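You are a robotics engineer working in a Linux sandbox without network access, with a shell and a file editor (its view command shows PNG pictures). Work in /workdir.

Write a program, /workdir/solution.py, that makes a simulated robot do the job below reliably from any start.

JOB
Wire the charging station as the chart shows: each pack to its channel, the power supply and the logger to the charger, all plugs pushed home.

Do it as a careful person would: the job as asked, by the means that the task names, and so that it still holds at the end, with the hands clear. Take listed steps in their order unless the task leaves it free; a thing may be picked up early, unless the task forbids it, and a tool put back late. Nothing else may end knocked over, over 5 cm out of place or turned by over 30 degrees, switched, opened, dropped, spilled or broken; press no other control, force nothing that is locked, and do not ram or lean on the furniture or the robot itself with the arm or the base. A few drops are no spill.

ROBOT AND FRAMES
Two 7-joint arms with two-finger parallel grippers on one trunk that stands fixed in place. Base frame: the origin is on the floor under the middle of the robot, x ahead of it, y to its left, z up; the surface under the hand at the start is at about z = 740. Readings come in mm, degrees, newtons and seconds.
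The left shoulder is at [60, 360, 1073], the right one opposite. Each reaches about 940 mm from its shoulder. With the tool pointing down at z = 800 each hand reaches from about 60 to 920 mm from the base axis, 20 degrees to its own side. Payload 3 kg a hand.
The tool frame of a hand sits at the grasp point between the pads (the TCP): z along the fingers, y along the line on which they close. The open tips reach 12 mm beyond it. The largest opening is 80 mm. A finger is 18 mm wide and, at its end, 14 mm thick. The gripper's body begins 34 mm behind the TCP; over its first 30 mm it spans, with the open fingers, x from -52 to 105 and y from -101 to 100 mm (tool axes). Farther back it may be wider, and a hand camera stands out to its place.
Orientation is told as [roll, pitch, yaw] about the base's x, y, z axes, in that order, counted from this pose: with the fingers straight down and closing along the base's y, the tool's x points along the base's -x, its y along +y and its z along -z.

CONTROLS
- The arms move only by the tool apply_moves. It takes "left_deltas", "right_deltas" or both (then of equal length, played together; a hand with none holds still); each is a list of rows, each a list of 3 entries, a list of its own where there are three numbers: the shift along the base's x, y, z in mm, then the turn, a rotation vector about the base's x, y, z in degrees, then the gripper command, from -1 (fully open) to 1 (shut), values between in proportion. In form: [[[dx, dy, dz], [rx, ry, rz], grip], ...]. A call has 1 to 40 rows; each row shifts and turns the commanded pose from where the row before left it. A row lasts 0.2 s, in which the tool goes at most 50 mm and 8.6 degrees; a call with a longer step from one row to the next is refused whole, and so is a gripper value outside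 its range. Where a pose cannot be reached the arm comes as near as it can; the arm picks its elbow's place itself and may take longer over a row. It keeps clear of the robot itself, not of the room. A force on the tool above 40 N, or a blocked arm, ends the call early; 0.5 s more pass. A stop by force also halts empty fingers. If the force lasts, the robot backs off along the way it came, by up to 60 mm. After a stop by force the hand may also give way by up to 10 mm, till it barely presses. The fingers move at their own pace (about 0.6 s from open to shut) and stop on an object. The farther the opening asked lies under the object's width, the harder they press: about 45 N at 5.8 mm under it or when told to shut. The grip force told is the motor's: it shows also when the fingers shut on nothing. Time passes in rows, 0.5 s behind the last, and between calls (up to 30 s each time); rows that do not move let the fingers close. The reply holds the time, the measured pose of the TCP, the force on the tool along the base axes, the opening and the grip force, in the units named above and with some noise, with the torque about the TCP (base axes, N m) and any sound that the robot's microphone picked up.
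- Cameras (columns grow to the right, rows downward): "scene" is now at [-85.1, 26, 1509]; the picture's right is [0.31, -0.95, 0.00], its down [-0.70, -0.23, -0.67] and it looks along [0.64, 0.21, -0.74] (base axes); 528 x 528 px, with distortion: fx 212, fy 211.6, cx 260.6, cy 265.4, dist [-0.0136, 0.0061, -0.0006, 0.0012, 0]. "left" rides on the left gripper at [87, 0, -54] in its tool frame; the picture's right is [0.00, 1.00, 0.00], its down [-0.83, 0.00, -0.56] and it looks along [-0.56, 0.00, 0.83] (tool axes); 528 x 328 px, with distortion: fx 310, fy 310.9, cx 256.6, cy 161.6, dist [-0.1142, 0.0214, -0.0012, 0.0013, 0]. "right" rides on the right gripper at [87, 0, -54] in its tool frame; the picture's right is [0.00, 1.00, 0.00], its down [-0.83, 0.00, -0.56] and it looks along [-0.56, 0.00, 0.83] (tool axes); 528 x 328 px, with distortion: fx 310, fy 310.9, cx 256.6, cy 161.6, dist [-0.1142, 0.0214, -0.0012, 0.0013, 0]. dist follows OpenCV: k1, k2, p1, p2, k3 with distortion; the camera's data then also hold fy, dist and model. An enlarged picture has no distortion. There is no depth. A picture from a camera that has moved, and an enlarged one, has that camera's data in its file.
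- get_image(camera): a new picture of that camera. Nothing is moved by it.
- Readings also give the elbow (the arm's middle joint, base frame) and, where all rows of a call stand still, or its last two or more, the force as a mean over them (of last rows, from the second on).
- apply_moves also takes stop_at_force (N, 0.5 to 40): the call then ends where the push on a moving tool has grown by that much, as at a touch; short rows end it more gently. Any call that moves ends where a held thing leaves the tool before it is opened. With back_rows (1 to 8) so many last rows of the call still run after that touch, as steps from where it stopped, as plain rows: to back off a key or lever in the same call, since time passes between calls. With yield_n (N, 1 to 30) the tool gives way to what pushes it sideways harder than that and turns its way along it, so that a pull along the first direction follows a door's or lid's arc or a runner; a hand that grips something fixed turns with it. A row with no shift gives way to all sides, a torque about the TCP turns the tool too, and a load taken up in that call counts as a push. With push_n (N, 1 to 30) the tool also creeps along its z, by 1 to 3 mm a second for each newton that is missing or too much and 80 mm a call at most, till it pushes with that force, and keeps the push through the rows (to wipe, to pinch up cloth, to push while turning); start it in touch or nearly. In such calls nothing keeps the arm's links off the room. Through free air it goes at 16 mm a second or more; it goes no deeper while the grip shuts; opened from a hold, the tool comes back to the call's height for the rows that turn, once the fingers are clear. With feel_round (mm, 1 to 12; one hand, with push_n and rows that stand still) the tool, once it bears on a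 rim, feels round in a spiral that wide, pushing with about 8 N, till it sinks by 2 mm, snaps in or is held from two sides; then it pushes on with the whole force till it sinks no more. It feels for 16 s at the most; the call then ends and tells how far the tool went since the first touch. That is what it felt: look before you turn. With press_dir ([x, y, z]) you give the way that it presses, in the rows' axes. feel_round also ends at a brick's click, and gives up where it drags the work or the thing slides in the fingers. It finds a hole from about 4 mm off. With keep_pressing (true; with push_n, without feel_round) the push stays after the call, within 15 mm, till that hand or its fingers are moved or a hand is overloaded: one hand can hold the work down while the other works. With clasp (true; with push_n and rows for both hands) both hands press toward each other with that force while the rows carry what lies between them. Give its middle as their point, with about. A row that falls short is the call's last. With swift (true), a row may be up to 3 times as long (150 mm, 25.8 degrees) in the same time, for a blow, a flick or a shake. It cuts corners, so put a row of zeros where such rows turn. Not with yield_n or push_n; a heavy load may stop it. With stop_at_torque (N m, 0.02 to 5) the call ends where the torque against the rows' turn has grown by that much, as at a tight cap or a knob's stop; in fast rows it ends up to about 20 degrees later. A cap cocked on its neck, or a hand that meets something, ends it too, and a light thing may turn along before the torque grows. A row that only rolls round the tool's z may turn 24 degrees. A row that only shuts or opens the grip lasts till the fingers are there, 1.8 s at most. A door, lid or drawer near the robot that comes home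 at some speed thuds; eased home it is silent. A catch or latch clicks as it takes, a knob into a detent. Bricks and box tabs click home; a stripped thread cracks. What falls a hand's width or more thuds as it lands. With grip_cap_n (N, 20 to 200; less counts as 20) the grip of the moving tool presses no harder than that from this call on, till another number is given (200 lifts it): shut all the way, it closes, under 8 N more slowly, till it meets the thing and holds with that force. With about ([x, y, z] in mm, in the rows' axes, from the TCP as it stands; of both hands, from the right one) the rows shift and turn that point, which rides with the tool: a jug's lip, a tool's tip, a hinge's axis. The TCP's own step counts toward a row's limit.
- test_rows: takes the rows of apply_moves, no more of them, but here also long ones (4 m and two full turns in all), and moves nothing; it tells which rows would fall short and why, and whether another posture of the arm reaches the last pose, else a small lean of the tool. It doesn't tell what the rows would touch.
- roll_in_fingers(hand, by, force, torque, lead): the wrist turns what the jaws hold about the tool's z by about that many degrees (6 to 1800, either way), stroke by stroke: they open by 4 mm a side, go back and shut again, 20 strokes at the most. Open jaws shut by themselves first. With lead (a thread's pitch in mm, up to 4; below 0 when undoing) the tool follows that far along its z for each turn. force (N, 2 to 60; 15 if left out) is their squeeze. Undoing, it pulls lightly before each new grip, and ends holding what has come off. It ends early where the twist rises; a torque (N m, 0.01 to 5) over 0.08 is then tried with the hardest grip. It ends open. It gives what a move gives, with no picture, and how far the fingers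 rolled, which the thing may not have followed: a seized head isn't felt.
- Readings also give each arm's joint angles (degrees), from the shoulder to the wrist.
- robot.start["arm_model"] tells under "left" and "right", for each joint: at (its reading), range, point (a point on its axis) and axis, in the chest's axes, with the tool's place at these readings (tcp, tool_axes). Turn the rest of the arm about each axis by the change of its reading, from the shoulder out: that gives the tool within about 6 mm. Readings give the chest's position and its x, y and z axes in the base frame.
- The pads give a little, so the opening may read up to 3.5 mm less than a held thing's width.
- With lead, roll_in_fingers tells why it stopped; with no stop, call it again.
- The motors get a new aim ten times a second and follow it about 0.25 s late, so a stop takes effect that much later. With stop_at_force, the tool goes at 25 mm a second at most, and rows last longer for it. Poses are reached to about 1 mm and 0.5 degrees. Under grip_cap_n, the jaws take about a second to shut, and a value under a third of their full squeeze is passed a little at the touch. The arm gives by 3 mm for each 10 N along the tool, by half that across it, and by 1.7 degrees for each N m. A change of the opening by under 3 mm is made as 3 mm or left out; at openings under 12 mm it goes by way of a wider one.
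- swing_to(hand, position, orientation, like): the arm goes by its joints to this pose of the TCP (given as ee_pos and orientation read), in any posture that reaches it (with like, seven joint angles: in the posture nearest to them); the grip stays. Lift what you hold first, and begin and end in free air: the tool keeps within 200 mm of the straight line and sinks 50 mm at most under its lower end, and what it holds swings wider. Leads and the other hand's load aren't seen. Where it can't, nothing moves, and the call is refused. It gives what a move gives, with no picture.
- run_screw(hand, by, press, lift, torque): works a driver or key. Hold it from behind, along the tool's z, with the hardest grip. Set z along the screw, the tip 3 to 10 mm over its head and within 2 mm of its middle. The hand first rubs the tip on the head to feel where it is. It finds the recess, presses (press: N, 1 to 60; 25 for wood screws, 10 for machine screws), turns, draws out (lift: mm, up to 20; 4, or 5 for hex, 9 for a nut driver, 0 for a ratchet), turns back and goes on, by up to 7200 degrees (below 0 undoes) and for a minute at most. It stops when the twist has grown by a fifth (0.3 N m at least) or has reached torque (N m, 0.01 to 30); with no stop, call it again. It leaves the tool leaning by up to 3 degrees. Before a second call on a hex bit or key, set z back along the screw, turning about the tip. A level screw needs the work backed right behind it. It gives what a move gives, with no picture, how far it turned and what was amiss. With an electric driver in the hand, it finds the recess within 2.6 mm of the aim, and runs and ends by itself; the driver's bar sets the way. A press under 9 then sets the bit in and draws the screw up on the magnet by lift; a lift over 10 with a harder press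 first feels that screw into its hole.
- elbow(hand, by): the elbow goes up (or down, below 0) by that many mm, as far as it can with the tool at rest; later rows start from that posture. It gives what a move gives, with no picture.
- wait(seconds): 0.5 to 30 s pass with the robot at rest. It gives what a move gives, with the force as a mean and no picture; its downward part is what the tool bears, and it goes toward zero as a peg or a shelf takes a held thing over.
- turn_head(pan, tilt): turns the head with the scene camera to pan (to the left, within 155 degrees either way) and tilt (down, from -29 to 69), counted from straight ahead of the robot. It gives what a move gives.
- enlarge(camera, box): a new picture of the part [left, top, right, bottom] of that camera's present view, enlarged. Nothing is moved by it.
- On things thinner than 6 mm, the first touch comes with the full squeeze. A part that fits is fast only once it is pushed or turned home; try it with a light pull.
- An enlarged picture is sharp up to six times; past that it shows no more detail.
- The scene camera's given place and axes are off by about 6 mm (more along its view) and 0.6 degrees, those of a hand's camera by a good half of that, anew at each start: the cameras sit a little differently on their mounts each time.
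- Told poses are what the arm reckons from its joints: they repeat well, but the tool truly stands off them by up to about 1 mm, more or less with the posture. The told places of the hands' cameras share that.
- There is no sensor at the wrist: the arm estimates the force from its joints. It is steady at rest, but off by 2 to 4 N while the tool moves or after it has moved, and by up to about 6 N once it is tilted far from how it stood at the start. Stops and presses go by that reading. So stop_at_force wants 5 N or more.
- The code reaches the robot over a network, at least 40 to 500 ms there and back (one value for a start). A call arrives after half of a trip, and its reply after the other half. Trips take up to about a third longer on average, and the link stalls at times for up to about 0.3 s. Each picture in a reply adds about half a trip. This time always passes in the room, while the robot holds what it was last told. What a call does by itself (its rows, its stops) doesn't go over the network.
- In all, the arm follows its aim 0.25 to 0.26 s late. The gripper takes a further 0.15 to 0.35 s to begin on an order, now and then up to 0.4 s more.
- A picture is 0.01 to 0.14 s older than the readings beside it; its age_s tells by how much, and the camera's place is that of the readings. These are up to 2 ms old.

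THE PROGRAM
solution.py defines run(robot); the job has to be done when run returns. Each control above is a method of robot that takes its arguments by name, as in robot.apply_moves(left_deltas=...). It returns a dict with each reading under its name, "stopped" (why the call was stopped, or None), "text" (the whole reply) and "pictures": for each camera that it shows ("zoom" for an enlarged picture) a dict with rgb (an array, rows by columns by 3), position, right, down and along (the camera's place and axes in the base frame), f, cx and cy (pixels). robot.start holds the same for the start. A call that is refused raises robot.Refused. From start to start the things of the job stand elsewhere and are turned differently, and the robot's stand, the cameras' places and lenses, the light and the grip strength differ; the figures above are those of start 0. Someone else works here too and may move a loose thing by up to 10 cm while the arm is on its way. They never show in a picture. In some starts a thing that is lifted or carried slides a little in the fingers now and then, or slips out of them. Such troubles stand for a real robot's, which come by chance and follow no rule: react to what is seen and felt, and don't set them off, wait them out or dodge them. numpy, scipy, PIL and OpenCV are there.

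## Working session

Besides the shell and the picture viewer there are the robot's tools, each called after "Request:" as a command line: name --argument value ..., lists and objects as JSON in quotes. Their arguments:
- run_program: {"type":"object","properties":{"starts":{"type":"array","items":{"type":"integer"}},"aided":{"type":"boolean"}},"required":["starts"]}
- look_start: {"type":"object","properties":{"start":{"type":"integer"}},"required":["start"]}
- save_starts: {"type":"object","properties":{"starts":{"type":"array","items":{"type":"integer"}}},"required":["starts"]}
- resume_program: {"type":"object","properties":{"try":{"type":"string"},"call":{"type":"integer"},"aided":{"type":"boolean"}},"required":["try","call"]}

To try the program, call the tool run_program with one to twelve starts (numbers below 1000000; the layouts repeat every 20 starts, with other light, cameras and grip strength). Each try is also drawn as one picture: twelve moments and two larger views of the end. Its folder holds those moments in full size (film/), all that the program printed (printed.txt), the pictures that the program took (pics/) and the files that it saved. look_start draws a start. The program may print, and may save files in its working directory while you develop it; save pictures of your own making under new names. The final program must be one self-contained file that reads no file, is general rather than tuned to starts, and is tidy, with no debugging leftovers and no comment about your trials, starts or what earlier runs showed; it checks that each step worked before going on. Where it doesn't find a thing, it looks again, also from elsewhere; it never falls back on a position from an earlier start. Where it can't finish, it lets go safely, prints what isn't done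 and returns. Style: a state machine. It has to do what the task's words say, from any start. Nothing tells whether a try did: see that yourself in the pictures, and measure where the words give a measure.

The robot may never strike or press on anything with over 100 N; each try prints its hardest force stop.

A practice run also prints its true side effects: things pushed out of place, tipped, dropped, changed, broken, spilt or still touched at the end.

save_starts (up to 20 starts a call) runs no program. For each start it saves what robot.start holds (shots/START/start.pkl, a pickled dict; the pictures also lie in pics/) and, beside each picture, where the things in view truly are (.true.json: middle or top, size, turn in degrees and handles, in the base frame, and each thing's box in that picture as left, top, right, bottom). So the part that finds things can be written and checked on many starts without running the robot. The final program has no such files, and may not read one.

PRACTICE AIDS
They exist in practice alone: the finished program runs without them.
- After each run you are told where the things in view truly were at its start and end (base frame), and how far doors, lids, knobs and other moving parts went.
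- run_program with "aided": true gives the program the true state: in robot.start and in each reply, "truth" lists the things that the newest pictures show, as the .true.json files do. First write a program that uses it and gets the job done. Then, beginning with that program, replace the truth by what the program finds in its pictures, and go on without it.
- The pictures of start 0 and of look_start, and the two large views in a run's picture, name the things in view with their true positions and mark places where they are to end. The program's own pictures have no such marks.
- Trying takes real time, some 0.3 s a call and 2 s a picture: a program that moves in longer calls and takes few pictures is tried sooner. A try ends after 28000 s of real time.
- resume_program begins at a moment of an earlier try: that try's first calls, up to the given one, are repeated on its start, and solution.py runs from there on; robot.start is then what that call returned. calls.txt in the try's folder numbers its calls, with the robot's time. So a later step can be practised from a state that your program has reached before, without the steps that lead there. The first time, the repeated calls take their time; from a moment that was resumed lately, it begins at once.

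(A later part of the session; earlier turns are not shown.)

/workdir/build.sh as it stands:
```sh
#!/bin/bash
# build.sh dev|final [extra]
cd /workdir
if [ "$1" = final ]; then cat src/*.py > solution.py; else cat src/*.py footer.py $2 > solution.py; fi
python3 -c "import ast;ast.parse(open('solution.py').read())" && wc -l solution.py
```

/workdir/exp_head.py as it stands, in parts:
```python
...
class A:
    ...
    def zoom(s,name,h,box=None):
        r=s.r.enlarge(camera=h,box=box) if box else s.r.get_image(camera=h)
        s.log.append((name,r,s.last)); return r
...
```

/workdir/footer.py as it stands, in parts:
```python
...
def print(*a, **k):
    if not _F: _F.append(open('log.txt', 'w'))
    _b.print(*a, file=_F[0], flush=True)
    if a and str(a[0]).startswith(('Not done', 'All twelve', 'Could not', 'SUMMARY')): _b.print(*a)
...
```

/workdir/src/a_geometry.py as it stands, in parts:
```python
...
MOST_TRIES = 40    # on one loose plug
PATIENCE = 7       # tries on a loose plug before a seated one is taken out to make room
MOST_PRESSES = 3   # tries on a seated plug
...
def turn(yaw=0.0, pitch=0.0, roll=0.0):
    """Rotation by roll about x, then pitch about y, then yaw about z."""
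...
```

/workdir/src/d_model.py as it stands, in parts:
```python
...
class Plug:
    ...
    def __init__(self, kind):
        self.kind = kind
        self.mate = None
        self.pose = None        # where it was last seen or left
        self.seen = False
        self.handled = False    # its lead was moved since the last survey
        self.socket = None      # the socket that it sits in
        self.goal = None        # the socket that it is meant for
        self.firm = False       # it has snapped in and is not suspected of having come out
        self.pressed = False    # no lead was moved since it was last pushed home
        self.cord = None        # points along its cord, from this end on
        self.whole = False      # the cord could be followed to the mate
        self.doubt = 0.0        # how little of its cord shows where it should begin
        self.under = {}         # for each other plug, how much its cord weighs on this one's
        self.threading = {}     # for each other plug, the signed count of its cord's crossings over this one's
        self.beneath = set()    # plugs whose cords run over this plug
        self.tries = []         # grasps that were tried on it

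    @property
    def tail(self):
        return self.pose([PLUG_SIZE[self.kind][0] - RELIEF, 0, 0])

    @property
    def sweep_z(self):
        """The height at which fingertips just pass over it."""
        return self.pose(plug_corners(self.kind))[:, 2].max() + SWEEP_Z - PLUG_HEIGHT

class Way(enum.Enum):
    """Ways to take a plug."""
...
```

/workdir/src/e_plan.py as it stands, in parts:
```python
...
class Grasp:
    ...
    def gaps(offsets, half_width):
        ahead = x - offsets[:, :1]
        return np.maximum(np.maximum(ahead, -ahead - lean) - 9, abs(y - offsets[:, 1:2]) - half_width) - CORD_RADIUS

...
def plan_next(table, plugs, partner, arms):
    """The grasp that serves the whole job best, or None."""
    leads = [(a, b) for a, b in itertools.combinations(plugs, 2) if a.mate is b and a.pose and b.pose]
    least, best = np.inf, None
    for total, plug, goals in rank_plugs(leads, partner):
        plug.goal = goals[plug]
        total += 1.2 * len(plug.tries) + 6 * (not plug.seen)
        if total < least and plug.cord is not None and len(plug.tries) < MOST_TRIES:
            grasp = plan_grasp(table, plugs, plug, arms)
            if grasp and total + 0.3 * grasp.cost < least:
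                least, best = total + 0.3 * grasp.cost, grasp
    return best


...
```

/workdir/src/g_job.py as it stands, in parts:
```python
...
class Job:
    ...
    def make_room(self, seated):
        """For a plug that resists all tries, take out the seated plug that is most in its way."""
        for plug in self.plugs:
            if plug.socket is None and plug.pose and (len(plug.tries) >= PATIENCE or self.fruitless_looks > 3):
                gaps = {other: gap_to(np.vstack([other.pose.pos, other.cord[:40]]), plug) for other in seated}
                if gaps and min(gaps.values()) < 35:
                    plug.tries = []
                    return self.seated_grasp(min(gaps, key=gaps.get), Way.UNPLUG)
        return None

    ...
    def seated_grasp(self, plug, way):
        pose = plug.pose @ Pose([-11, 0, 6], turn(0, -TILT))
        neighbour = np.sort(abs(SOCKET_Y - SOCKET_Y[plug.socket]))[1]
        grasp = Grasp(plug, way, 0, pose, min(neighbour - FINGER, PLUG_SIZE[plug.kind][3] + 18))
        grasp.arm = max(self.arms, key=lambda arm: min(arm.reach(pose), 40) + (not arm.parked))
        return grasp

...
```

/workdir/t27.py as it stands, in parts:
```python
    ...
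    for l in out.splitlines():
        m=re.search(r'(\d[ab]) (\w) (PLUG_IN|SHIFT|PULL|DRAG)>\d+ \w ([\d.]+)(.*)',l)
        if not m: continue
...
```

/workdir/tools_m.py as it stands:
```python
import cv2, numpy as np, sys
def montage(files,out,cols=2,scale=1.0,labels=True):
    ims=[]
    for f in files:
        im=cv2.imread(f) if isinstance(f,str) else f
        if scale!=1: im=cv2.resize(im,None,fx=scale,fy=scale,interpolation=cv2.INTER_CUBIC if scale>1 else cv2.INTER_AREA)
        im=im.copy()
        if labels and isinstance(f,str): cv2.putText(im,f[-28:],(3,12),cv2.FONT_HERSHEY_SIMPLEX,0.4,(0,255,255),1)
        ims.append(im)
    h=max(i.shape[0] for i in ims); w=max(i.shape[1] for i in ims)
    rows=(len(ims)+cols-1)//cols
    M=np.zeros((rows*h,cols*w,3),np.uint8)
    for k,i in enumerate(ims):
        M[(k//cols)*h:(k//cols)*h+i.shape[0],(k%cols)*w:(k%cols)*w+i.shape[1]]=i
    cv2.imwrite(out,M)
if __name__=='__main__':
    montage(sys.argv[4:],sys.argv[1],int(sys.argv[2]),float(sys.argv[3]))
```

Request:
run_program --starts '[107,89,87,47,81,93,90,27]' --aided true

```text
start 107: the program ran to its end; ended at 849 s after 414 calls; force stops 1, the hardest at 40 N; side effects: none; picture: runs/027_start107/film.png
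truly, at the start (base frame, mm): black power lead middle [503.0, 149.0, 743.0]; black power plug middle [623.0, 175.0, 746.0], turned -89.0 degrees; black power plug middle [624.0, 127.0, 746.0], turned -89.0 degrees; red charging lead middle [498.0, 364.0, 743.0]; yellow charging plug middle [615.0, 405.0, 746.0], turned -85.0 degrees; yellow charging plug middle [619.0, 355.0, 746.0], turned -84.0 degrees; red charging lead middle [560.0, 325.0, 744.0]; yellow charging plug middle [677.0, 285.0, 746.0], turned -121.0 degrees; yellow charging plug middle [652.0, 244.0, 746.0], turned -121.0 degrees; red charging lead middle [452.0, -19.0, 743.0]; yellow charging plug middle [575.0, -15.0, 746.0], turned -100.0 degrees; yellow charging plug middle [567.0, -62.0, 746.0], turned -100.0 degrees; red charging lead middle [516.0, -147.0, 743.0]; yellow charging plug middle [631.0, -102.0, 746.0], turned -80.0 degrees; yellow charging plug middle [639.0, -149.0, 746.0], turned -80.0 degrees; white data lead middle [567.0, 9.0, 743.0]
truly, at the end (base frame, mm): black power lead middle [588.0, 299.0, 759.0]; black power plug middle [692.0, 225.0, 772.0], turned -90.0 degrees; red charging lead middle [585.0, 257.0, 757.0]; yellow charging plug middle [691.0, 350.0, 772.0], turned -90.0 degrees; yellow charging plug middle [691.0, 145.0, 772.0], turned -91.0 degrees; red charging lead middle [605.0, 205.0, 762.0]; yellow charging plug middle [691.0, 290.0, 772.0], turned -90.0 degrees; yellow charging plug middle [691.0, 185.0, 772.0], turned -90.0 degrees; red charging lead middle [573.0, 12.0, 755.0]; yellow charging plug middle [691.0, 65.0, 772.0], turned -90.0 degrees; yellow charging plug middle [691.0, -39.0, 772.0], turned -90.0 degrees; red charging lead middle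 [584.0, -4.0, 758.0]; yellow charging plug middle [691.0, 105.0, 772.0], turned -90.0 degrees; yellow charging plug middle [691.0, -100.0, 772.0], turned -90.0 degrees; white data lead middle [591.0, -44.0, 760.0]; white data plug middle [691.0, 25.0, 772.0], turned -90.0 degrees
All twelve plugs are home.

start 89: the program ran to its end; ended at 690 s after 367 calls; force stops 0; side effects: none; picture: runs/027_start89/film.png
truly, at the start (base frame, mm): black power lead middle [569.0, 155.0, 744.0]; black power plug middle [651.0, 133.0, 746.0], turned -69.0 degrees; black power plug middle [668.0, 88.0, 746.0], turned -70.0 degrees; red charging lead middle [528.0, 427.0, 743.0]; yellow charging plug middle [650.0, 409.0, 746.0], turned -110.0 degrees; yellow charging plug middle [633.0, 364.0, 746.0], turned -110.0 degrees; red charging lead middle [443.0, 211.0, 743.0]; yellow charging plug middle [564.0, 228.0, 746.0], turned -89.0 degrees; yellow charging plug middle [561.0, 179.0, 746.0], turned -93.0 degrees; red charging lead middle [534.0, 10.0, 743.0]; yellow charging plug middle [656.0, -5.0, 746.0], turned -108.0 degrees; yellow charging plug middle [641.0, -50.0, 746.0], turned -108.0 degrees; red charging lead middle [538.0, -144.0, 743.0]; yellow charging plug middle [652.0, -97.0, 746.0], turned -79.0 degrees; yellow charging plug middle [661.0, -144.0, 746.0], turned -79.0 degrees; white data lead middle [460.0, 111.0, 743.0]
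truly, at the end (base frame, mm): black power lead middle [594.0, 353.0, 755.0]; black power plug middle [692.0, 420.0, 771.0], turned -90.0 degrees; black power plug middle [692.0, 225.0, 772.0], turned -90.0 degrees; red charging lead middle [573.0, 238.0, 755.0]; yellow charging plug middle [691.0, 290.0, 772.0], turned -90.0 degrees; yellow charging plug middle [691.0, 185.0, 772.0], turned -90.0 degrees; red charging lead middle [582.0, 246.0, 757.0]; yellow charging plug middle [691.0, 350.0, 772.0], turned -90.0 degrees; yellow charging plug middle [691.0, 145.0, 772.0], turned -90.0 degrees; red charging lead middle [574.0, 8.0, 753.0]; yellow charging plug middle [691.0, 65.0, 771.0], turned -90.0 degrees; yellow charging plug middle [691.0, -40.0, 772.0], turned -90.0 degrees; red charging lead middle [582.0, 3.0, 757.0]; yellow charging plug middle [691.0, 105.0, 772.0], turned -90.0 degrees; yellow charging plug middle [691.0, -100.0, 772.0], turned -90.0 degrees; white data lead middle [580.0, -73.0, 757.0]
All twelve plugs are home.

start 87: the program ran to its end; ended at 922 s after 464 calls; force stops 0; side effects: none; picture: runs/027_start87/film.png
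truly, at the start (base frame, mm): black power lead middle [503.0, 149.0, 743.0]; black power plug middle [624.0, 175.0, 746.0], turned -89.0 degrees; black power plug middle [625.0, 127.0, 746.0], turned -89.0 degrees; red charging lead middle [498.0, 364.0, 743.0]; yellow charging plug middle [615.0, 404.0, 746.0], turned -85.0 degrees; yellow charging plug middle [620.0, 355.0, 746.0], turned -84.0 degrees; red charging lead middle [561.0, 325.0, 744.0]; yellow charging plug middle [677.0, 285.0, 746.0], turned -121.0 degrees; yellow charging plug middle [652.0, 243.0, 746.0], turned -121.0 degrees; red charging lead middle [452.0, -19.0, 743.0]; yellow charging plug middle [575.0, -15.0, 746.0], turned -100.0 degrees; yellow charging plug middle [567.0, -63.0, 746.0], turned -100.0 degrees; red charging lead middle [516.0, -147.0, 743.0]; yellow charging plug middle [631.0, -102.0, 746.0], turned -80.0 degrees; yellow charging plug middle [639.0, -149.0, 746.0], turned -80.0 degrees; white data lead middle [567.0, 9.0, 743.0]
truly, at the end (base frame, mm): black power lead middle [588.0, 298.0, 760.0]; black power plug middle [692.0, 420.0, 772.0], turned -90.0 degrees; black power plug middle [692.0, 225.0, 772.0], turned -90.0 degrees; red charging lead middle [585.0, 256.0, 756.0]; yellow charging plug middle [691.0, 350.0, 772.0], turned -90.0 degrees; yellow charging plug middle [691.0, 145.0, 772.0], turned -90.0 degrees; red charging lead middle [604.0, 206.0, 759.0]; yellow charging plug middle [691.0, 290.0, 771.0], turned -90.0 degrees; yellow charging plug middle [691.0, 185.0, 772.0], turned -90.0 degrees; red charging lead middle [577.0, 18.0, 755.0]; yellow charging plug middle [691.0, 65.0, 772.0], turned -90.0 degrees; yellow charging plug middle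 [691.0, -40.0, 772.0], turned -90.0 degrees; red charging lead middle [588.0, -11.0, 759.0]; yellow charging plug middle [691.0, 105.0, 772.0], turned -90.0 degrees; yellow charging plug middle [691.0, -100.0, 772.0], turned -90.0 degrees; white data lead middle [597.0, -43.0, 759.0]
All twelve plugs are home.

start 47: the program ran to its end; ended at 875 s after 415 calls; force stops 0; side effects: none; picture: runs/027_start47/film.png
truly, at the start (base frame, mm): black power lead middle [503.0, 149.0, 743.0]; black power plug middle [623.0, 175.0, 746.0], turned -89.0 degrees; black power plug middle [624.0, 127.0, 746.0], turned -89.0 degrees; red charging lead middle [498.0, 364.0, 743.0]; yellow charging plug middle [615.0, 405.0, 746.0], turned -85.0 degrees; yellow charging plug middle [619.0, 355.0, 746.0], turned -84.0 degrees; red charging lead middle [560.0, 325.0, 744.0]; yellow charging plug middle [677.0, 285.0, 746.0], turned -121.0 degrees; yellow charging plug middle [652.0, 244.0, 746.0], turned -121.0 degrees; red charging lead middle [452.0, -19.0, 743.0]; yellow charging plug middle [575.0, -15.0, 746.0], turned -100.0 degrees; yellow charging plug middle [567.0, -62.0, 746.0], turned -100.0 degrees; red charging lead middle [516.0, -147.0, 743.0]; yellow charging plug middle [631.0, -102.0, 746.0], turned -80.0 degrees; yellow charging plug middle [639.0, -149.0, 746.0], turned -80.0 degrees; white data lead middle [567.0, 9.0, 743.0]
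truly, at the end (base frame, mm): black power lead middle [588.0, 298.0, 759.0]; black power plug middle [692.0, 225.0, 772.0], turned -90.0 degrees; red charging lead middle [585.0, 256.0, 757.0]; yellow charging plug middle [691.0, 350.0, 772.0], turned -90.0 degrees; yellow charging plug middle [691.0, 145.0, 772.0], turned -90.0 degrees; red charging lead middle [603.0, 206.0, 762.0]; yellow charging plug middle [691.0, 290.0, 772.0], turned -90.0 degrees; yellow charging plug middle [691.0, 185.0, 772.0], turned -90.0 degrees; red charging lead middle [578.0, 27.0, 756.0]; yellow charging plug middle [691.0, 65.0, 772.0], turned -90.0 degrees; yellow charging plug middle [691.0, -40.0, 772.0], turned -90.0 degrees; red charging lead middle [587.0, -4.0, 758.0]; yellow charging plug middle [691.0, 105.0, 772.0], turned -90.0 degrees; yellow charging plug middle [691.0, -100.0, 772.0], turned -90.0 degrees; white data lead middle [596.0, -38.0, 759.0]; white data plug middle [691.0, 25.0, 772.0], turned -90.0 degrees
All twelve plugs are home.

start 81: the program ran to its end; ended at 704 s after 359 calls; force stops 0; side effects: none; picture: runs/027_start81/film.png
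truly, at the start (base frame, mm): black power lead middle [603.0, 318.0, 745.0]; black power plug middle [722.0, 285.0, 746.0], turned -116.0 degrees; black power plug middle [699.0, 241.0, 746.0], turned -118.0 degrees; red charging lead middle [543.0, 491.0, 743.0]; yellow charging plug middle [666.0, 484.0, 746.0], turned -104.0 degrees; yellow charging plug middle [654.0, 438.0, 746.0], turned -104.0 degrees; red charging lead middle [643.0, 313.0, 743.0]; yellow charging plug middle [749.0, 375.0, 746.0], turned -71.0 degrees; yellow charging plug middle [764.0, 329.0, 746.0], turned -70.0 degrees; red charging lead middle [584.0, 32.0, 743.0]; yellow charging plug middle [706.0, 28.0, 746.0], turned -103.0 degrees; yellow charging plug middle [696.0, -19.0, 746.0], turned -103.0 degrees; red charging lead middle [615.0, -128.0, 743.0]; yellow charging plug middle [731.0, -90.0, 746.0], turned -83.0 degrees; yellow charging plug middle [737.0, -138.0, 746.0], turned -83.0 degrees; white data lead middle [657.0, 143.0, 743.0]
truly, at the end (base frame, mm): black power lead middle [714.0, 353.0, 759.0]; black power plug middle [792.0, 470.0, 772.0], turned -89.0 degrees; black power plug middle [792.0, 275.0, 772.0], turned -90.0 degrees; red charging lead middle [677.0, 307.0, 755.0]; yellow charging plug middle [791.0, 340.0, 772.0], turned -90.0 degrees; yellow charging plug middle [791.0, 235.0, 772.0], turned -90.0 degrees; red charging lead middle [711.0, 339.0, 762.0]; yellow charging plug middle [791.0, 400.0, 772.0], turned -90.0 degrees; yellow charging plug middle [791.0, 195.0, 772.0], turned -91.0 degrees; red charging lead middle [686.0, 40.0, 757.0]; yellow charging plug middle [791.0, 155.0, 772.0], turned -90.0 degrees; yellow charging plug middle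 [791.0, -50.0, 772.0], turned -90.0 degrees; red charging lead middle [676.0, 44.0, 757.0]; yellow charging plug middle [791.0, 115.0, 772.0], turned -90.0 degrees; yellow charging plug middle [791.0, 10.0, 772.0], turned -90.0 degrees; white data lead middle [685.0, 0.0, 754.0]
truly, parts that move: teal mailer left inner wall turns from 90 (shut) to 0 (open) degrees: 0 at the start, 0 to 0 on the way, 0 at the end; teal mailer left front ear turns from 90 (shut) to 0 (open) degrees: -0 at the start, -0 to -0 on the way, -0 at the end; teal mailer front wall turns from 90 (shut) to 0 (open) degrees: 0 at the start, 0 to 0 on the way, 0 at the end; teal mailer left outer wall turns from 90 (shut) to 0 (open) degrees: -0 at the start, -0 to -0 on the way, -0 at the end
All twelve plugs are home.

start 93: the program ran to its end; ended at 1027 s after 445 calls; force stops 1, the hardest at 42 N; side effects: none; picture: runs/027_start93/film.png
truly, at the start (base frame, mm): black power lead middle [458.0, 194.0, 743.0]; black power plug middle [578.0, 226.0, 746.0], turned -86.0 degrees; black power plug middle [581.0, 178.0, 746.0], turned -86.0 degrees; red charging lead middle [405.0, 369.0, 743.0]; yellow charging plug middle [526.0, 394.0, 746.0], turned -89.0 degrees; yellow charging plug middle [526.0, 346.0, 746.0], turned -89.0 degrees; red charging lead middle [467.0, 310.0, 743.0]; yellow charging plug middle [587.0, 337.0, 746.0], turned -89.0 degrees; yellow charging plug middle [588.0, 289.0, 746.0], turned -89.0 degrees; red charging lead middle [413.0, -12.0, 743.0]; yellow charging plug middle [536.0, -23.0, 746.0], turned -107.0 degrees; yellow charging plug middle [522.0, -69.0, 746.0], turned -107.0 degrees; red charging lead middle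 [471.0, -135.0, 743.0]; yellow charging plug middle [588.0, -98.0, 746.0], turned -84.0 degrees; yellow charging plug middle [593.0, -146.0, 746.0], turned -84.0 degrees; white data lead middle [494.0, 14.0, 743.0]
truly, at the end (base frame, mm): black power lead middle [540.0, 316.0, 757.0]; black power plug middle [642.0, 225.0, 772.0], turned -90.0 degrees; red charging lead middle [533.0, 258.0, 757.0]; yellow charging plug middle [641.0, 350.0, 772.0], turned -90.0 degrees; yellow charging plug middle [641.0, 145.0, 772.0], turned -90.0 degrees; red charging lead middle [527.0, 256.0, 753.0]; yellow charging plug middle [641.0, 290.0, 772.0], turned -90.0 degrees; yellow charging plug middle [641.0, 185.0, 772.0], turned -90.0 degrees; red charging lead middle [528.0, 37.0, 758.0]; yellow charging plug middle [641.0, 65.0, 773.0], turned -90.0 degrees; yellow charging plug middle [641.0, -40.0, 771.0], turned -90.0 degrees; red charging lead middle [542.0, 21.0, 763.0]; yellow charging plug middle [641.0, 105.0, 772.0], turned -90.0 degrees; yellow charging plug middle [641.0, -100.0, 772.0], turned -90.0 degrees; white data lead middle [560.0, -61.0, 756.0]; white data plug middle [642.0, -170.0, 772.0], turned -90.0 degrees
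All twelve plugs are home.

start 90: the program ran to its end; ended at 841 s after 434 calls; force stops 1, the hardest at 40 N; side effects: none; picture: runs/027_start90/film.png
truly, at the start (base frame, mm): black power lead middle [490.0, 165.0, 744.0]; black power plug middle [619.0, 167.0, 746.0], turned -99.0 degrees; black power plug middle [599.0, 115.0, 746.0], turned -101.0 degrees; red charging lead middle [485.0, 336.0, 743.0]; yellow charging plug middle [586.0, 405.0, 746.0], turned -67.0 degrees; yellow charging plug middle [605.0, 361.0, 746.0], turned -67.0 degrees; red charging lead middle [554.0, 327.0, 746.0]; yellow charging plug middle [665.0, 370.0, 746.0], turned -79.0 degrees; yellow charging plug middle [674.0, 323.0, 746.0], turned -79.0 degrees; red charging lead middle [444.0, 39.0, 743.0]; yellow charging plug middle [564.0, 62.0, 746.0], turned -90.0 degrees; yellow charging plug middle [564.0, 14.0, 746.0], turned -90.0 degrees; red charging lead middle [555.0, -50.0, 743.0]; yellow charging plug middle [670.0, -6.0, 746.0], turned -80.0 degrees; yellow charging plug middle [678.0, -53.0, 746.0], turned -80.0 degrees; white data lead middle [568.0, 186.0, 743.0]
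truly, at the end (base frame, mm): black power lead middle [584.0, 306.0, 756.0]; black power plug middle [692.0, 420.0, 772.0], turned -90.0 degrees; black power plug middle [692.0, 225.0, 772.0], turned -90.0 degrees; red charging lead middle [584.0, 265.0, 758.0]; yellow charging plug middle [691.0, 350.0, 772.0], turned -90.0 degrees; yellow charging plug middle [691.0, 145.0, 772.0], turned -90.0 degrees; red charging lead middle [588.0, 270.0, 759.0]; yellow charging plug middle [691.0, 290.0, 772.0], turned -90.0 degrees; yellow charging plug middle [691.0, 185.0, 772.0], turned -90.0 degrees; red charging lead middle [582.0, 3.0, 757.0]; yellow charging plug middle [691.0, 105.0, 772.0], turned -90.0 degrees; yellow charging plug middle [691.0, -100.0, 772.0], turned -90.0 degrees; red charging lead middle [573.0, 11.0, 755.0]; yellow charging plug middle [691.0, 65.0, 772.0], turned -90.0 degrees; yellow charging plug middle [691.0, -40.0, 772.0], turned -90.0 degrees; white data lead middle [582.0, -78.0, 752.0]
All twelve plugs are home.

start 27: the program ran to its end; ended at 1562 s after 689 calls; force stops 0; side effects: none; picture: runs/027_start27/film.png
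truly, at the start (base frame, mm): black power lead middle [503.0, 149.0, 743.0]; black power plug middle [624.0, 175.0, 746.0], turned -89.0 degrees; black power plug middle [625.0, 127.0, 746.0], turned -89.0 degrees; red charging lead middle [498.0, 364.0, 743.0]; yellow charging plug middle [615.0, 404.0, 746.0], turned -85.0 degrees; yellow charging plug middle [620.0, 355.0, 746.0], turned -84.0 degrees; red charging lead middle [561.0, 325.0, 744.0]; yellow charging plug middle [677.0, 285.0, 746.0], turned -121.0 degrees; yellow charging plug middle [652.0, 243.0, 746.0], turned -121.0 degrees; red charging lead middle [452.0, -19.0, 743.0]; yellow charging plug middle [575.0, -15.0, 746.0], turned -100.0 degrees; yellow charging plug middle [567.0, -63.0, 746.0], turned -100.0 degrees; red charging lead middle [516.0, -147.0, 743.0]; yellow charging plug middle [631.0, -102.0, 746.0], turned -80.0 degrees; yellow charging plug middle [639.0, -149.0, 746.0], turned -80.0 degrees; white data lead middle [567.0, 9.0, 743.0]
truly, at the end (base frame, mm): black power lead middle [585.0, 303.0, 756.0]; black power plug middle [692.0, 420.0, 771.0], turned -90.0 degrees; black power plug middle [692.0, 225.0, 772.0], turned -89.0 degrees; red charging lead middle [586.0, 258.0, 757.0]; yellow charging plug middle [691.0, 350.0, 772.0], turned -90.0 degrees; yellow charging plug middle [691.0, 145.0, 772.0], turned -90.0 degrees; red charging lead middle [590.0, 239.0, 755.0]; yellow charging plug middle [691.0, 290.0, 772.0], turned -90.0 degrees; yellow charging plug middle [691.0, 185.0, 772.0], turned -90.0 degrees; red charging lead middle [575.0, 21.0, 755.0]; yellow charging plug middle [691.0, 65.0, 772.0], turned -90.0 degrees; yellow charging plug middle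 [691.0, -40.0, 772.0], turned -90.0 degrees; red charging lead middle [587.0, -17.0, 758.0]; yellow charging plug middle [691.0, 105.0, 772.0], turned -90.0 degrees; yellow charging plug middle [691.0, -100.0, 772.0], turned -90.0 degrees; white data lead middle [595.0, -41.0, 759.0]
All twelve plugs are home.
```

```bash
cd /workdir; sed -i 's/(PLUG_IN|SHIFT|PULL|DRAG)/(PLUG_IN|SHIFT|PULL|DRAG)/' t27.py; for r in 107 89 87 47 81 93 90 27; do echo == $r; python3 show.py 027_$r | awk '/PLUG_IN.*\|ok$/ && !f {next} {f=($0 !~ /PLUG_IN.*\|ok$/); print}' | grep -v SECURE | cut -c1-130; done
```

```text
== 107
c136 0b y PLUG_IN>5 l 3.8 ENTRY |TAKE: something is in the way of the yellow plug
c150 1a y PLUG_IN>7 l 2.6 |ok
c200 1b y PULL>9 l 9.8
c213 1b y PLUG_IN>9 r 1.4 |ok
c266 0b y PULL>5 l 15.4 ENTRY |PINCH: the fingers did not get a clean hold of the yellow lead
c280 3a y UNPLUG>2 l 0.0 |POP@c285 |laydown
c293 3a y PLUG_IN>2 l 0.3 (pitch 12 z 10) |ok
== 89
c177 1a y PULL>5 l 8.8
c191 1a y PLUG_IN>5 l 2.6 |ok
c207 1b y PULL>1 l 9.6
c220 1b y PLUG_IN>1 l 3.9 SLIDE |ok
c238 4b w PULL>11 l 8.6
c252 4b w PLUG_IN>11 r 0.7 |ok
== 87
c49 0b y PLUG_IN>4 l 0.3 |laydown
c65 4a w PLUG_IN>8 l 0.8 |ok
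c184 2b y PLUG_IN>5 l 3.6 ENTRY |TAKE: something is in the way of the yellow plug
c198 1b y PLUG_IN>7 l 3.1 ENTRY |ok
c253 3a y PULL>10 r 16.8
c266 2b y PULL>5 l 14.1 ENTRY |PINCH: the fingers did not get a clean hold of the yellow lead
c280 0a y UNPLUG>2 l 0.0 |POP@c285 |laydown
c293 0a y PLUG_IN>2 l 1.7 SLIDE (pitch 12 z 11) |ok
c331 3a y PULL>10 r 21.0 ENTRY
c348 3a y PULL>10 r 11.5
c362 3a y PLUG_IN>10 r 3.4 SLIDE |ok
== 47
c136 2b y PLUG_IN>5 l 4.2 ENTRY (pitch 6 z 10) |TAKE: something is in the way of the yellow plug
c150 4a w PLUG_IN>8 l 0.8 |ok
c237 2b y PULL>5 l 14.8 ENTRY |PINCH: the fingers did not get a clean hold of the yellow lead
c251 0a y UNPLUG>2 l 0.0 |POP@c256 |laydown
c264 0a y PLUG_IN>2 l 0.0 (pitch 10 z 11) |ok
c299 3a y PULL>10 r 20.9
c313 3a y PLUG_IN>10 r 7.4 ENTRY |ok
== 81
c80 4b w PULL>8 l 9.2
c94 4b w PLUG_IN>8 l 0.0 |ok
c248 5a b DRAG>0 l 13.5 SLIDE (pitch 10 z 26)
c260 5a b PLUG_IN>0 l 4.3 (pitch 10 z 8) |ok
== 93
c163 (unseen 1b) 5b b PULL>3 l 11.8
c177 (unseen 1b) 5b b PULL>3 l 12.1
c191 (unseen 1b) 3b y UNPLUG>4 l 0.0 |POP@c196 |laydown
c204 (unseen 1b) 5b b PLUG_IN>3 l 0.0 |ok
c239 (unseen 1b) 1a y PULL>10 l 8.3
c253 1b y PULL>7 l 7.8
c267 1b y PLUG_IN>7 l 0.0 |ok
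c321 2b y PULL>10 r 23.8 ENTRY |APPROACH: the cord of the yellow plug is not where it was
c327 2b y PULL>10 l 22.6
c341 2b y PLUG_IN>10 r 8.7 |feel |MISS[ 4.1  1.1 10. ] |ok
== 90
c100 5a b PULL>0 l 11.4
c113 3a y PLUG_IN>6 l 0.0 |ok
c129 5a b SHIFT>0 l 11.0 |laydown
c143 5b b PULL>3 l 7.7
c156 5b b PLUG_IN>3 l 0.0 |ok
c172 5a b PLUG_IN>0 l 0.0 |APPROACH: the black plug is not where it was
c180 5a b PLUG_IN>0 l 2.3 |APPROACH: the black plug is not where it was
c188 5a b PLUG_IN>0 l 4.8 |ok
c204 4a w PULL>11 l 8.9
c218 4a w PLUG_IN>11 r 9.0 SLIDE ENTRY |ok
c271 4b w PULL>8 r 13.2
c285 2b y PLUG_IN>5 l 2.5 ENTRY |ok
c323 4b w DRAG>8 r 12.3 SLIDE
c335 4b w PLUG_IN>8 l 0.0 |ok
== 27
c136 1b y PLUG_IN>5 l 3.8 ENTRY (pitch 6 z 10) |TAKE: something is in the way of the yellow plug
c150 3a y PLUG_IN>7 l 2.6 |ok
c200 3b y PULL>9 l 10.0
c214 3b y PULL>9 r 11.5
c228 4a w UNPLUG>8 l 0.0 |POP@c233 |laydown
c241 4a w PLUG_IN>8 l 0.0 (pitch 0 z 10) |ok
c292 2a y PULL>10 r 15.8
c305 1b y PLUG_IN>5 l 13.1 SLIDE ENTRY (pitch 6 z 10) |TAKE: something is in the way of the yellow plug
c320 0a y UNPLUG>2 l 0.0 |POP@c325 |laydown
c333 0a y PLUG_IN>2 l 0.0 (pitch 16 z 10) |feel |ok
c351 1b y PULL>5 l 16.8 ENTRY
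c369 2a y PULL>10 r 14.4
c383 4b w UNPLUG>11 r 0.0 |POP@c388 |laydown
c396 4b w PLUG_IN>11 r 0.0 |ok
c435 1b y PULL>5 l 16.0 ENTRY |PINCH: the fingers did not get a clean hold of the yellow lead
c449 0a y UNPLUG>2 l 0.0 |POP@c454 |laydown
c462 0a y PLUG_IN>2 l 0.0 (pitch 12 z 12) |feel |MISS[ 0.3 -0.   3.1] |feel |ok
c486 1b y PULL>5 l 17.4 ENTRY |PINCH: something is in the way of the yellow plug |POP@c495
c498 0a y PRESS>2 l 0.0 |PRESS: a yellow plug has come out
c509 1b y PULL>5 l 11.5
c523 0a y PULL>2 l 17.0
c537 1a y UNPLUG>1 l 0.0 |POP@c542 |laydown
c550 0a y PLUG_IN>2 l 2.7 SLIDE |ok
```

```bash
cd /workdir && python3 show.py 027_107 | tail -4 | cut -c1-130;  grep -A3 -E "^CHOOSE @c(293|333|462)" runs/027_start107/log.txt runs/027_start27/log.txt | cut -c1-250 | cut -d/ -f2-; python3 - <<'E'
import cv2,numpy as np,glob
def g(r,n):
    fs=sorted(glob.glob(f'runs/027_start{r}/d*_survey.jpg')); fs=[f for f in fs if int(f[-14:-11])>=n][:3]
    return np.hstack([cv2.imread(f)[:,:620] for f in fs])
cv2.imwrite('tmp/m.png',cv2.resize(np.vstack([g(107,280),g(27,320),g(27,449),g(47,251)]),None,fx=0.9,fy=0.9))
E
```

```text
c280 3a y UNPLUG>2 l 0.0 |POP@c285 |laydown
c293 3a y PLUG_IN>2 l 0.3 (pitch 12 z 10) |ok
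c309 0b y PLUG_IN>5 l 8.1 SLIDE ENTRY |feel |ok
c414 - b SECURE>0 l 0 |All twelve plugs are home.
027_start107/log.txt:CHOOSE @c293
027_start107/log.txt-    rank 3a>2:14.1 0b>5:15.4
027_start107/log.txt-    0a:S1 0b:(-52,112,0) 1a:S7 1b:S9 2a:S10 2b:S6 3a:(-35,175,16) 3b:S4 4a:S8 4b:S11 5a:S0 5b:S3
027_start107/log.txt-    -> 3a yellow PLUG_IN goal 2 left cost 0.3 [-42.9 173.1  14.9] yaw 8 tilt 15 open 32   
--
027_start27/log.txt:CHOOSE @c333
027_start27/log.txt-    rank 0a>2:21.5 2a>10:21.5 1b>5:29.2
027_start27/log.txt-    0a:(-59,180,25) 0b:S4 1a:S1 1b:(-52,107,-5)C 2a:(-16,-277,-39) 2b:S6 3a:S7 3b:S9 4a:S8 4b:S11 5a:S0 5b:S3
027_start27/log.txt-    -> 0a yellow PLUG_IN goal 2 left cost 0.0 [-66.5 176.2  14.9] yaw 25 tilt 15 open 29   
--
027_start27/log.txt:CHOOSE @c462
027_start27/log.txt-    rank 0a>2:10.9 1b>5:17.6
027_start27/log.txt-    0a:(-59,178,20) 0b:S4 1a:S1 1b:(-59,109,-3)C 2a:S10 2b:S6 3a:S7 3b:S9 4a:S8 4b:S11 5a:S0 5b:S3
027_start27/log.txt-    -> 0a yellow PLUG_IN goal 2 left cost 0.0 [-66.5 175.6  14.9] yaw 20 tilt 15 open 29   
```

View /workdir/tmp/m.png

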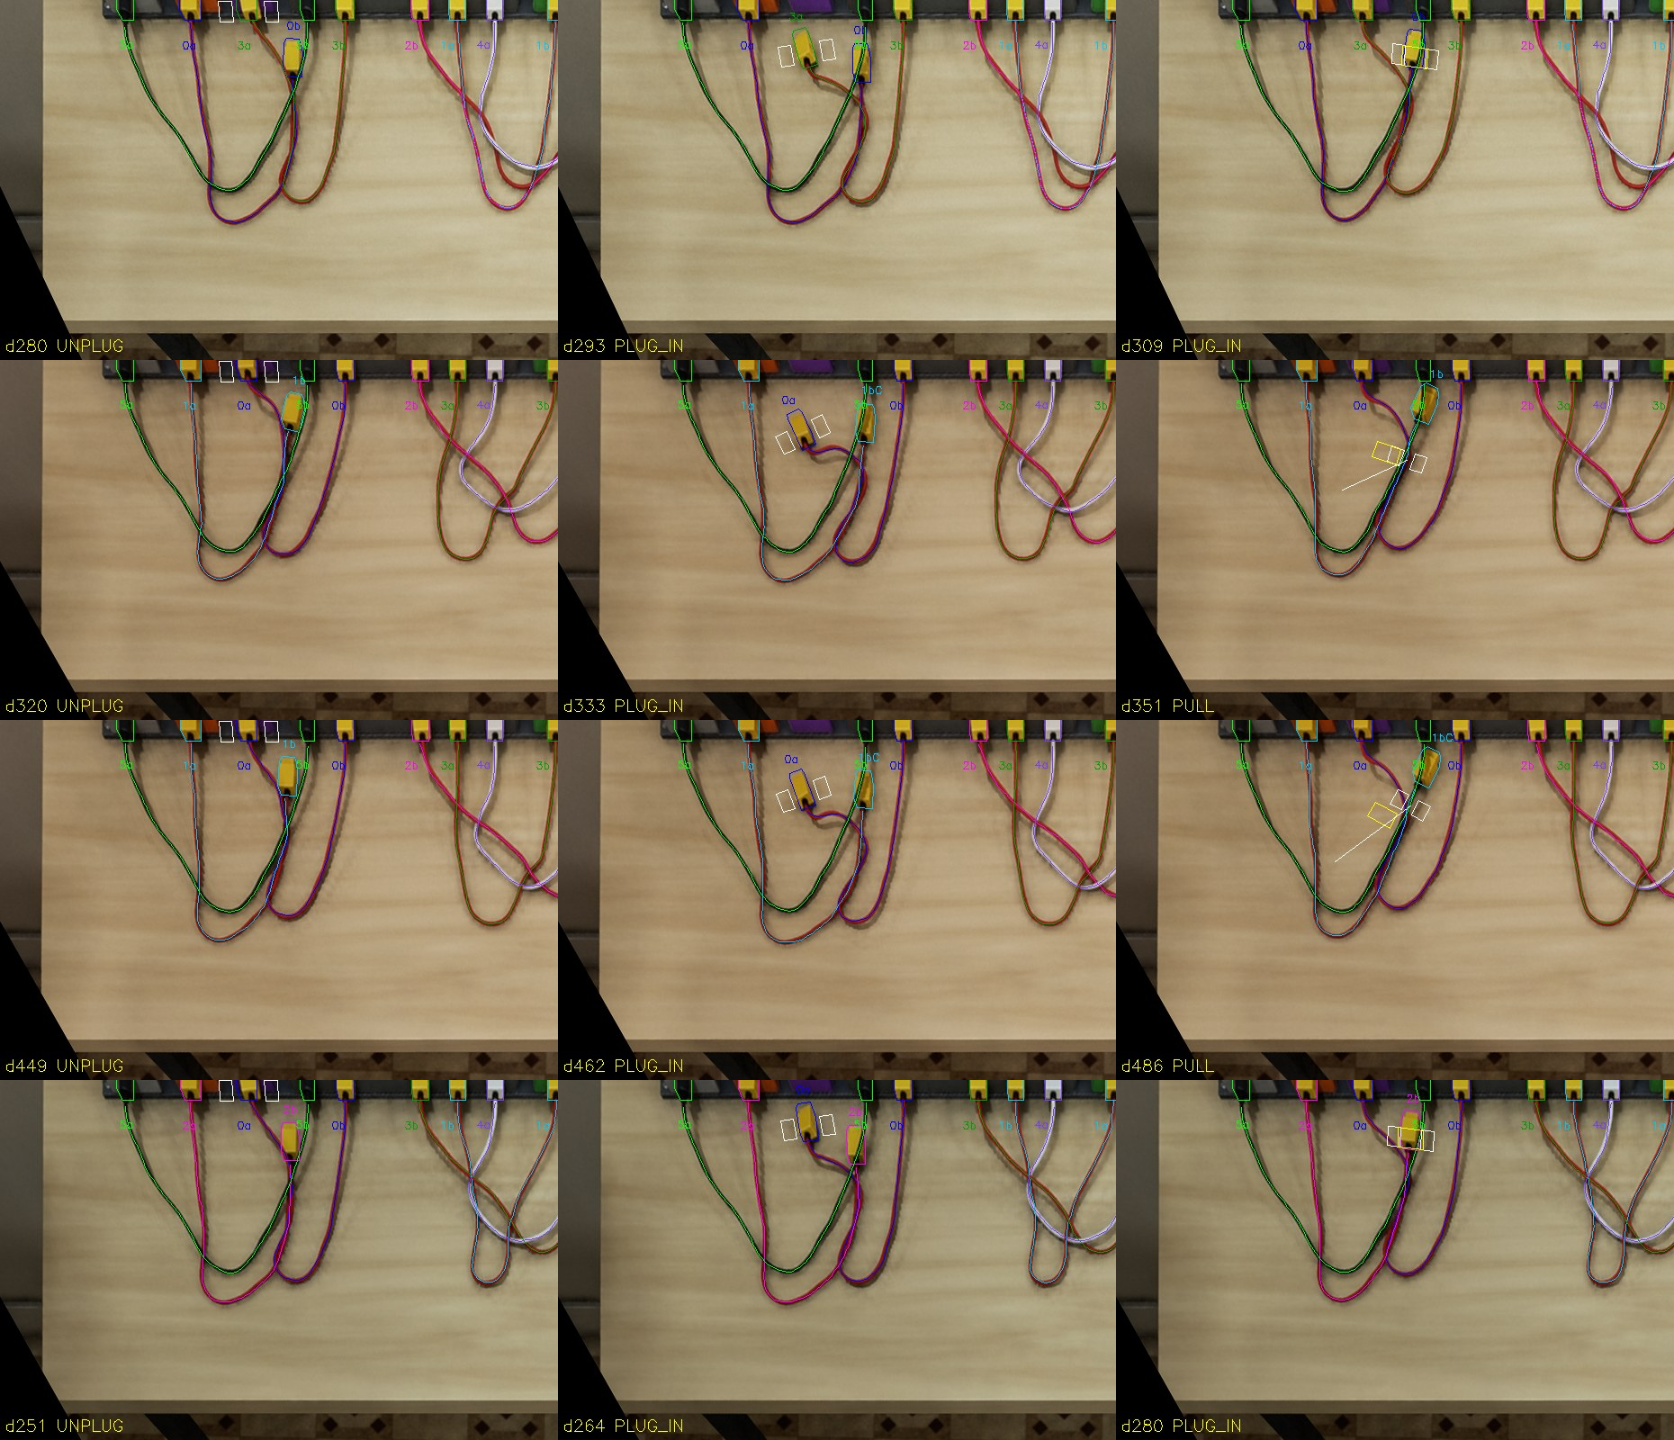

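```bash
cd /workdir && python3 - <<'E'
def rep(a,b):
    global s
    assert s.count(a)==1,(s.count(a),a)
    s=s.replace(a,b)
p='src/g_job.py'; s=open(p).read()
rep('''                    plug.tries = []
                    return self.seated_grasp(min(gaps, key=gaps.get), Way.UNPLUG)
''','''                    nearest = min(gaps, key=gaps.get)
                    plug.tries, plug.made_room_for, nearest.made_room_for = [], None, plug
                    return self.seated_grasp(nearest, Way.UNPLUG)
''')
open(p,'w').write(s)
p='src/d_model.py'; s=open(p).read()
rep('''        self.tries = []         # grasps that were tried on it

''','''        self.tries = []         # grasps that were tried on it
        self.made_room_for = None

    @property
    def waiting(self):
        """It was taken out for the sake of another plug, which has yet to have its turn."""
        other = self.made_room_for
        return other is not None and other.socket is None and len(other.tries) < 3

''')
open(p,'w').write(s)
p='src/e_plan.py'; s=open(p).read()
rep("+ 6 * (not plug.seen)\n","+ 6 * (not plug.seen) + 15 * plug.waiting\n")
open(p,'w').write(s)
p='src/a_geometry.py'; s=open(p).read()
rep("PATIENCE = 7 ","PATIENCE = 4 ")
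open(p,'w').write(s)
E
./build.sh dev; ls runs/026_start84/pics | head -12; python3 -c "
import cv2,glob
f=sorted(glob.glob('runs/026_start84/pics/*zoom.png'))[2]; print(f); im=cv2.imread(f); cv2.imwrite('tmp/m.png',cv2.resize(im,None,fx=1.6,fy=1.6,interpolation=cv2.INTER_CUBIC))"
```

```text
2135 solution.py
000_left.json
000_left.png
000_right.json
000_right.png
000_scene.json
000_scene.png
003_scene.json
003_scene.png
004_zoom.json
004_zoom.png
005_zoom.json
005_zoom.png
runs/026_start84/pics/006_zoom.png
```

View /workdir/tmp/m.png

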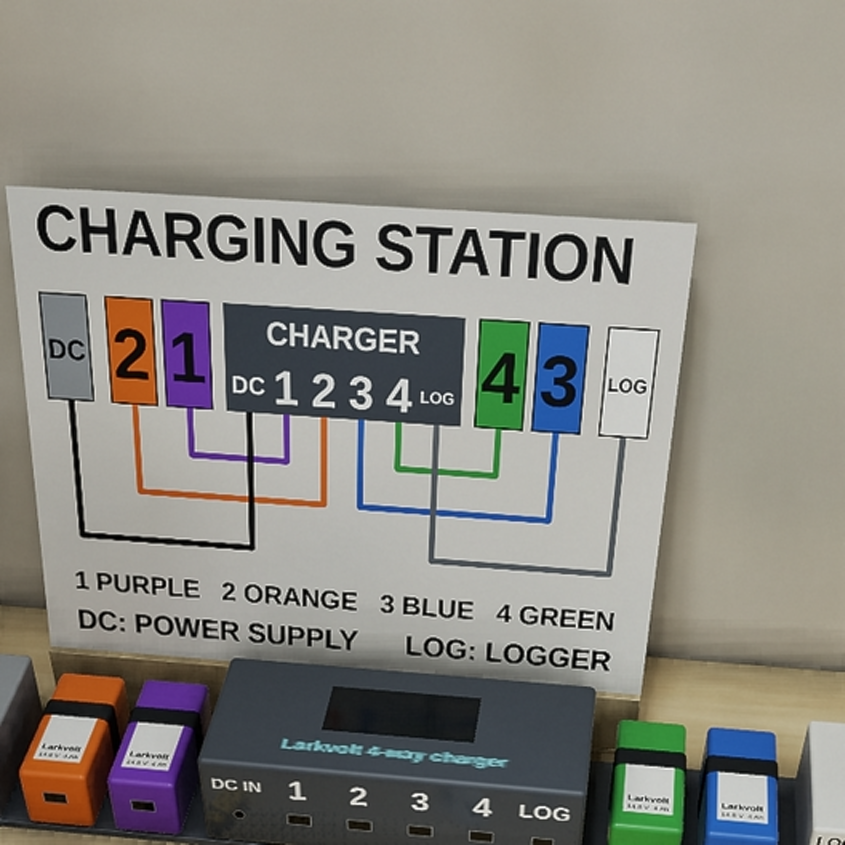

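```bash
cd /workdir && ./build.sh dev && cp solution.py old/sol_028.py
```

```text
2135 solution.py
```

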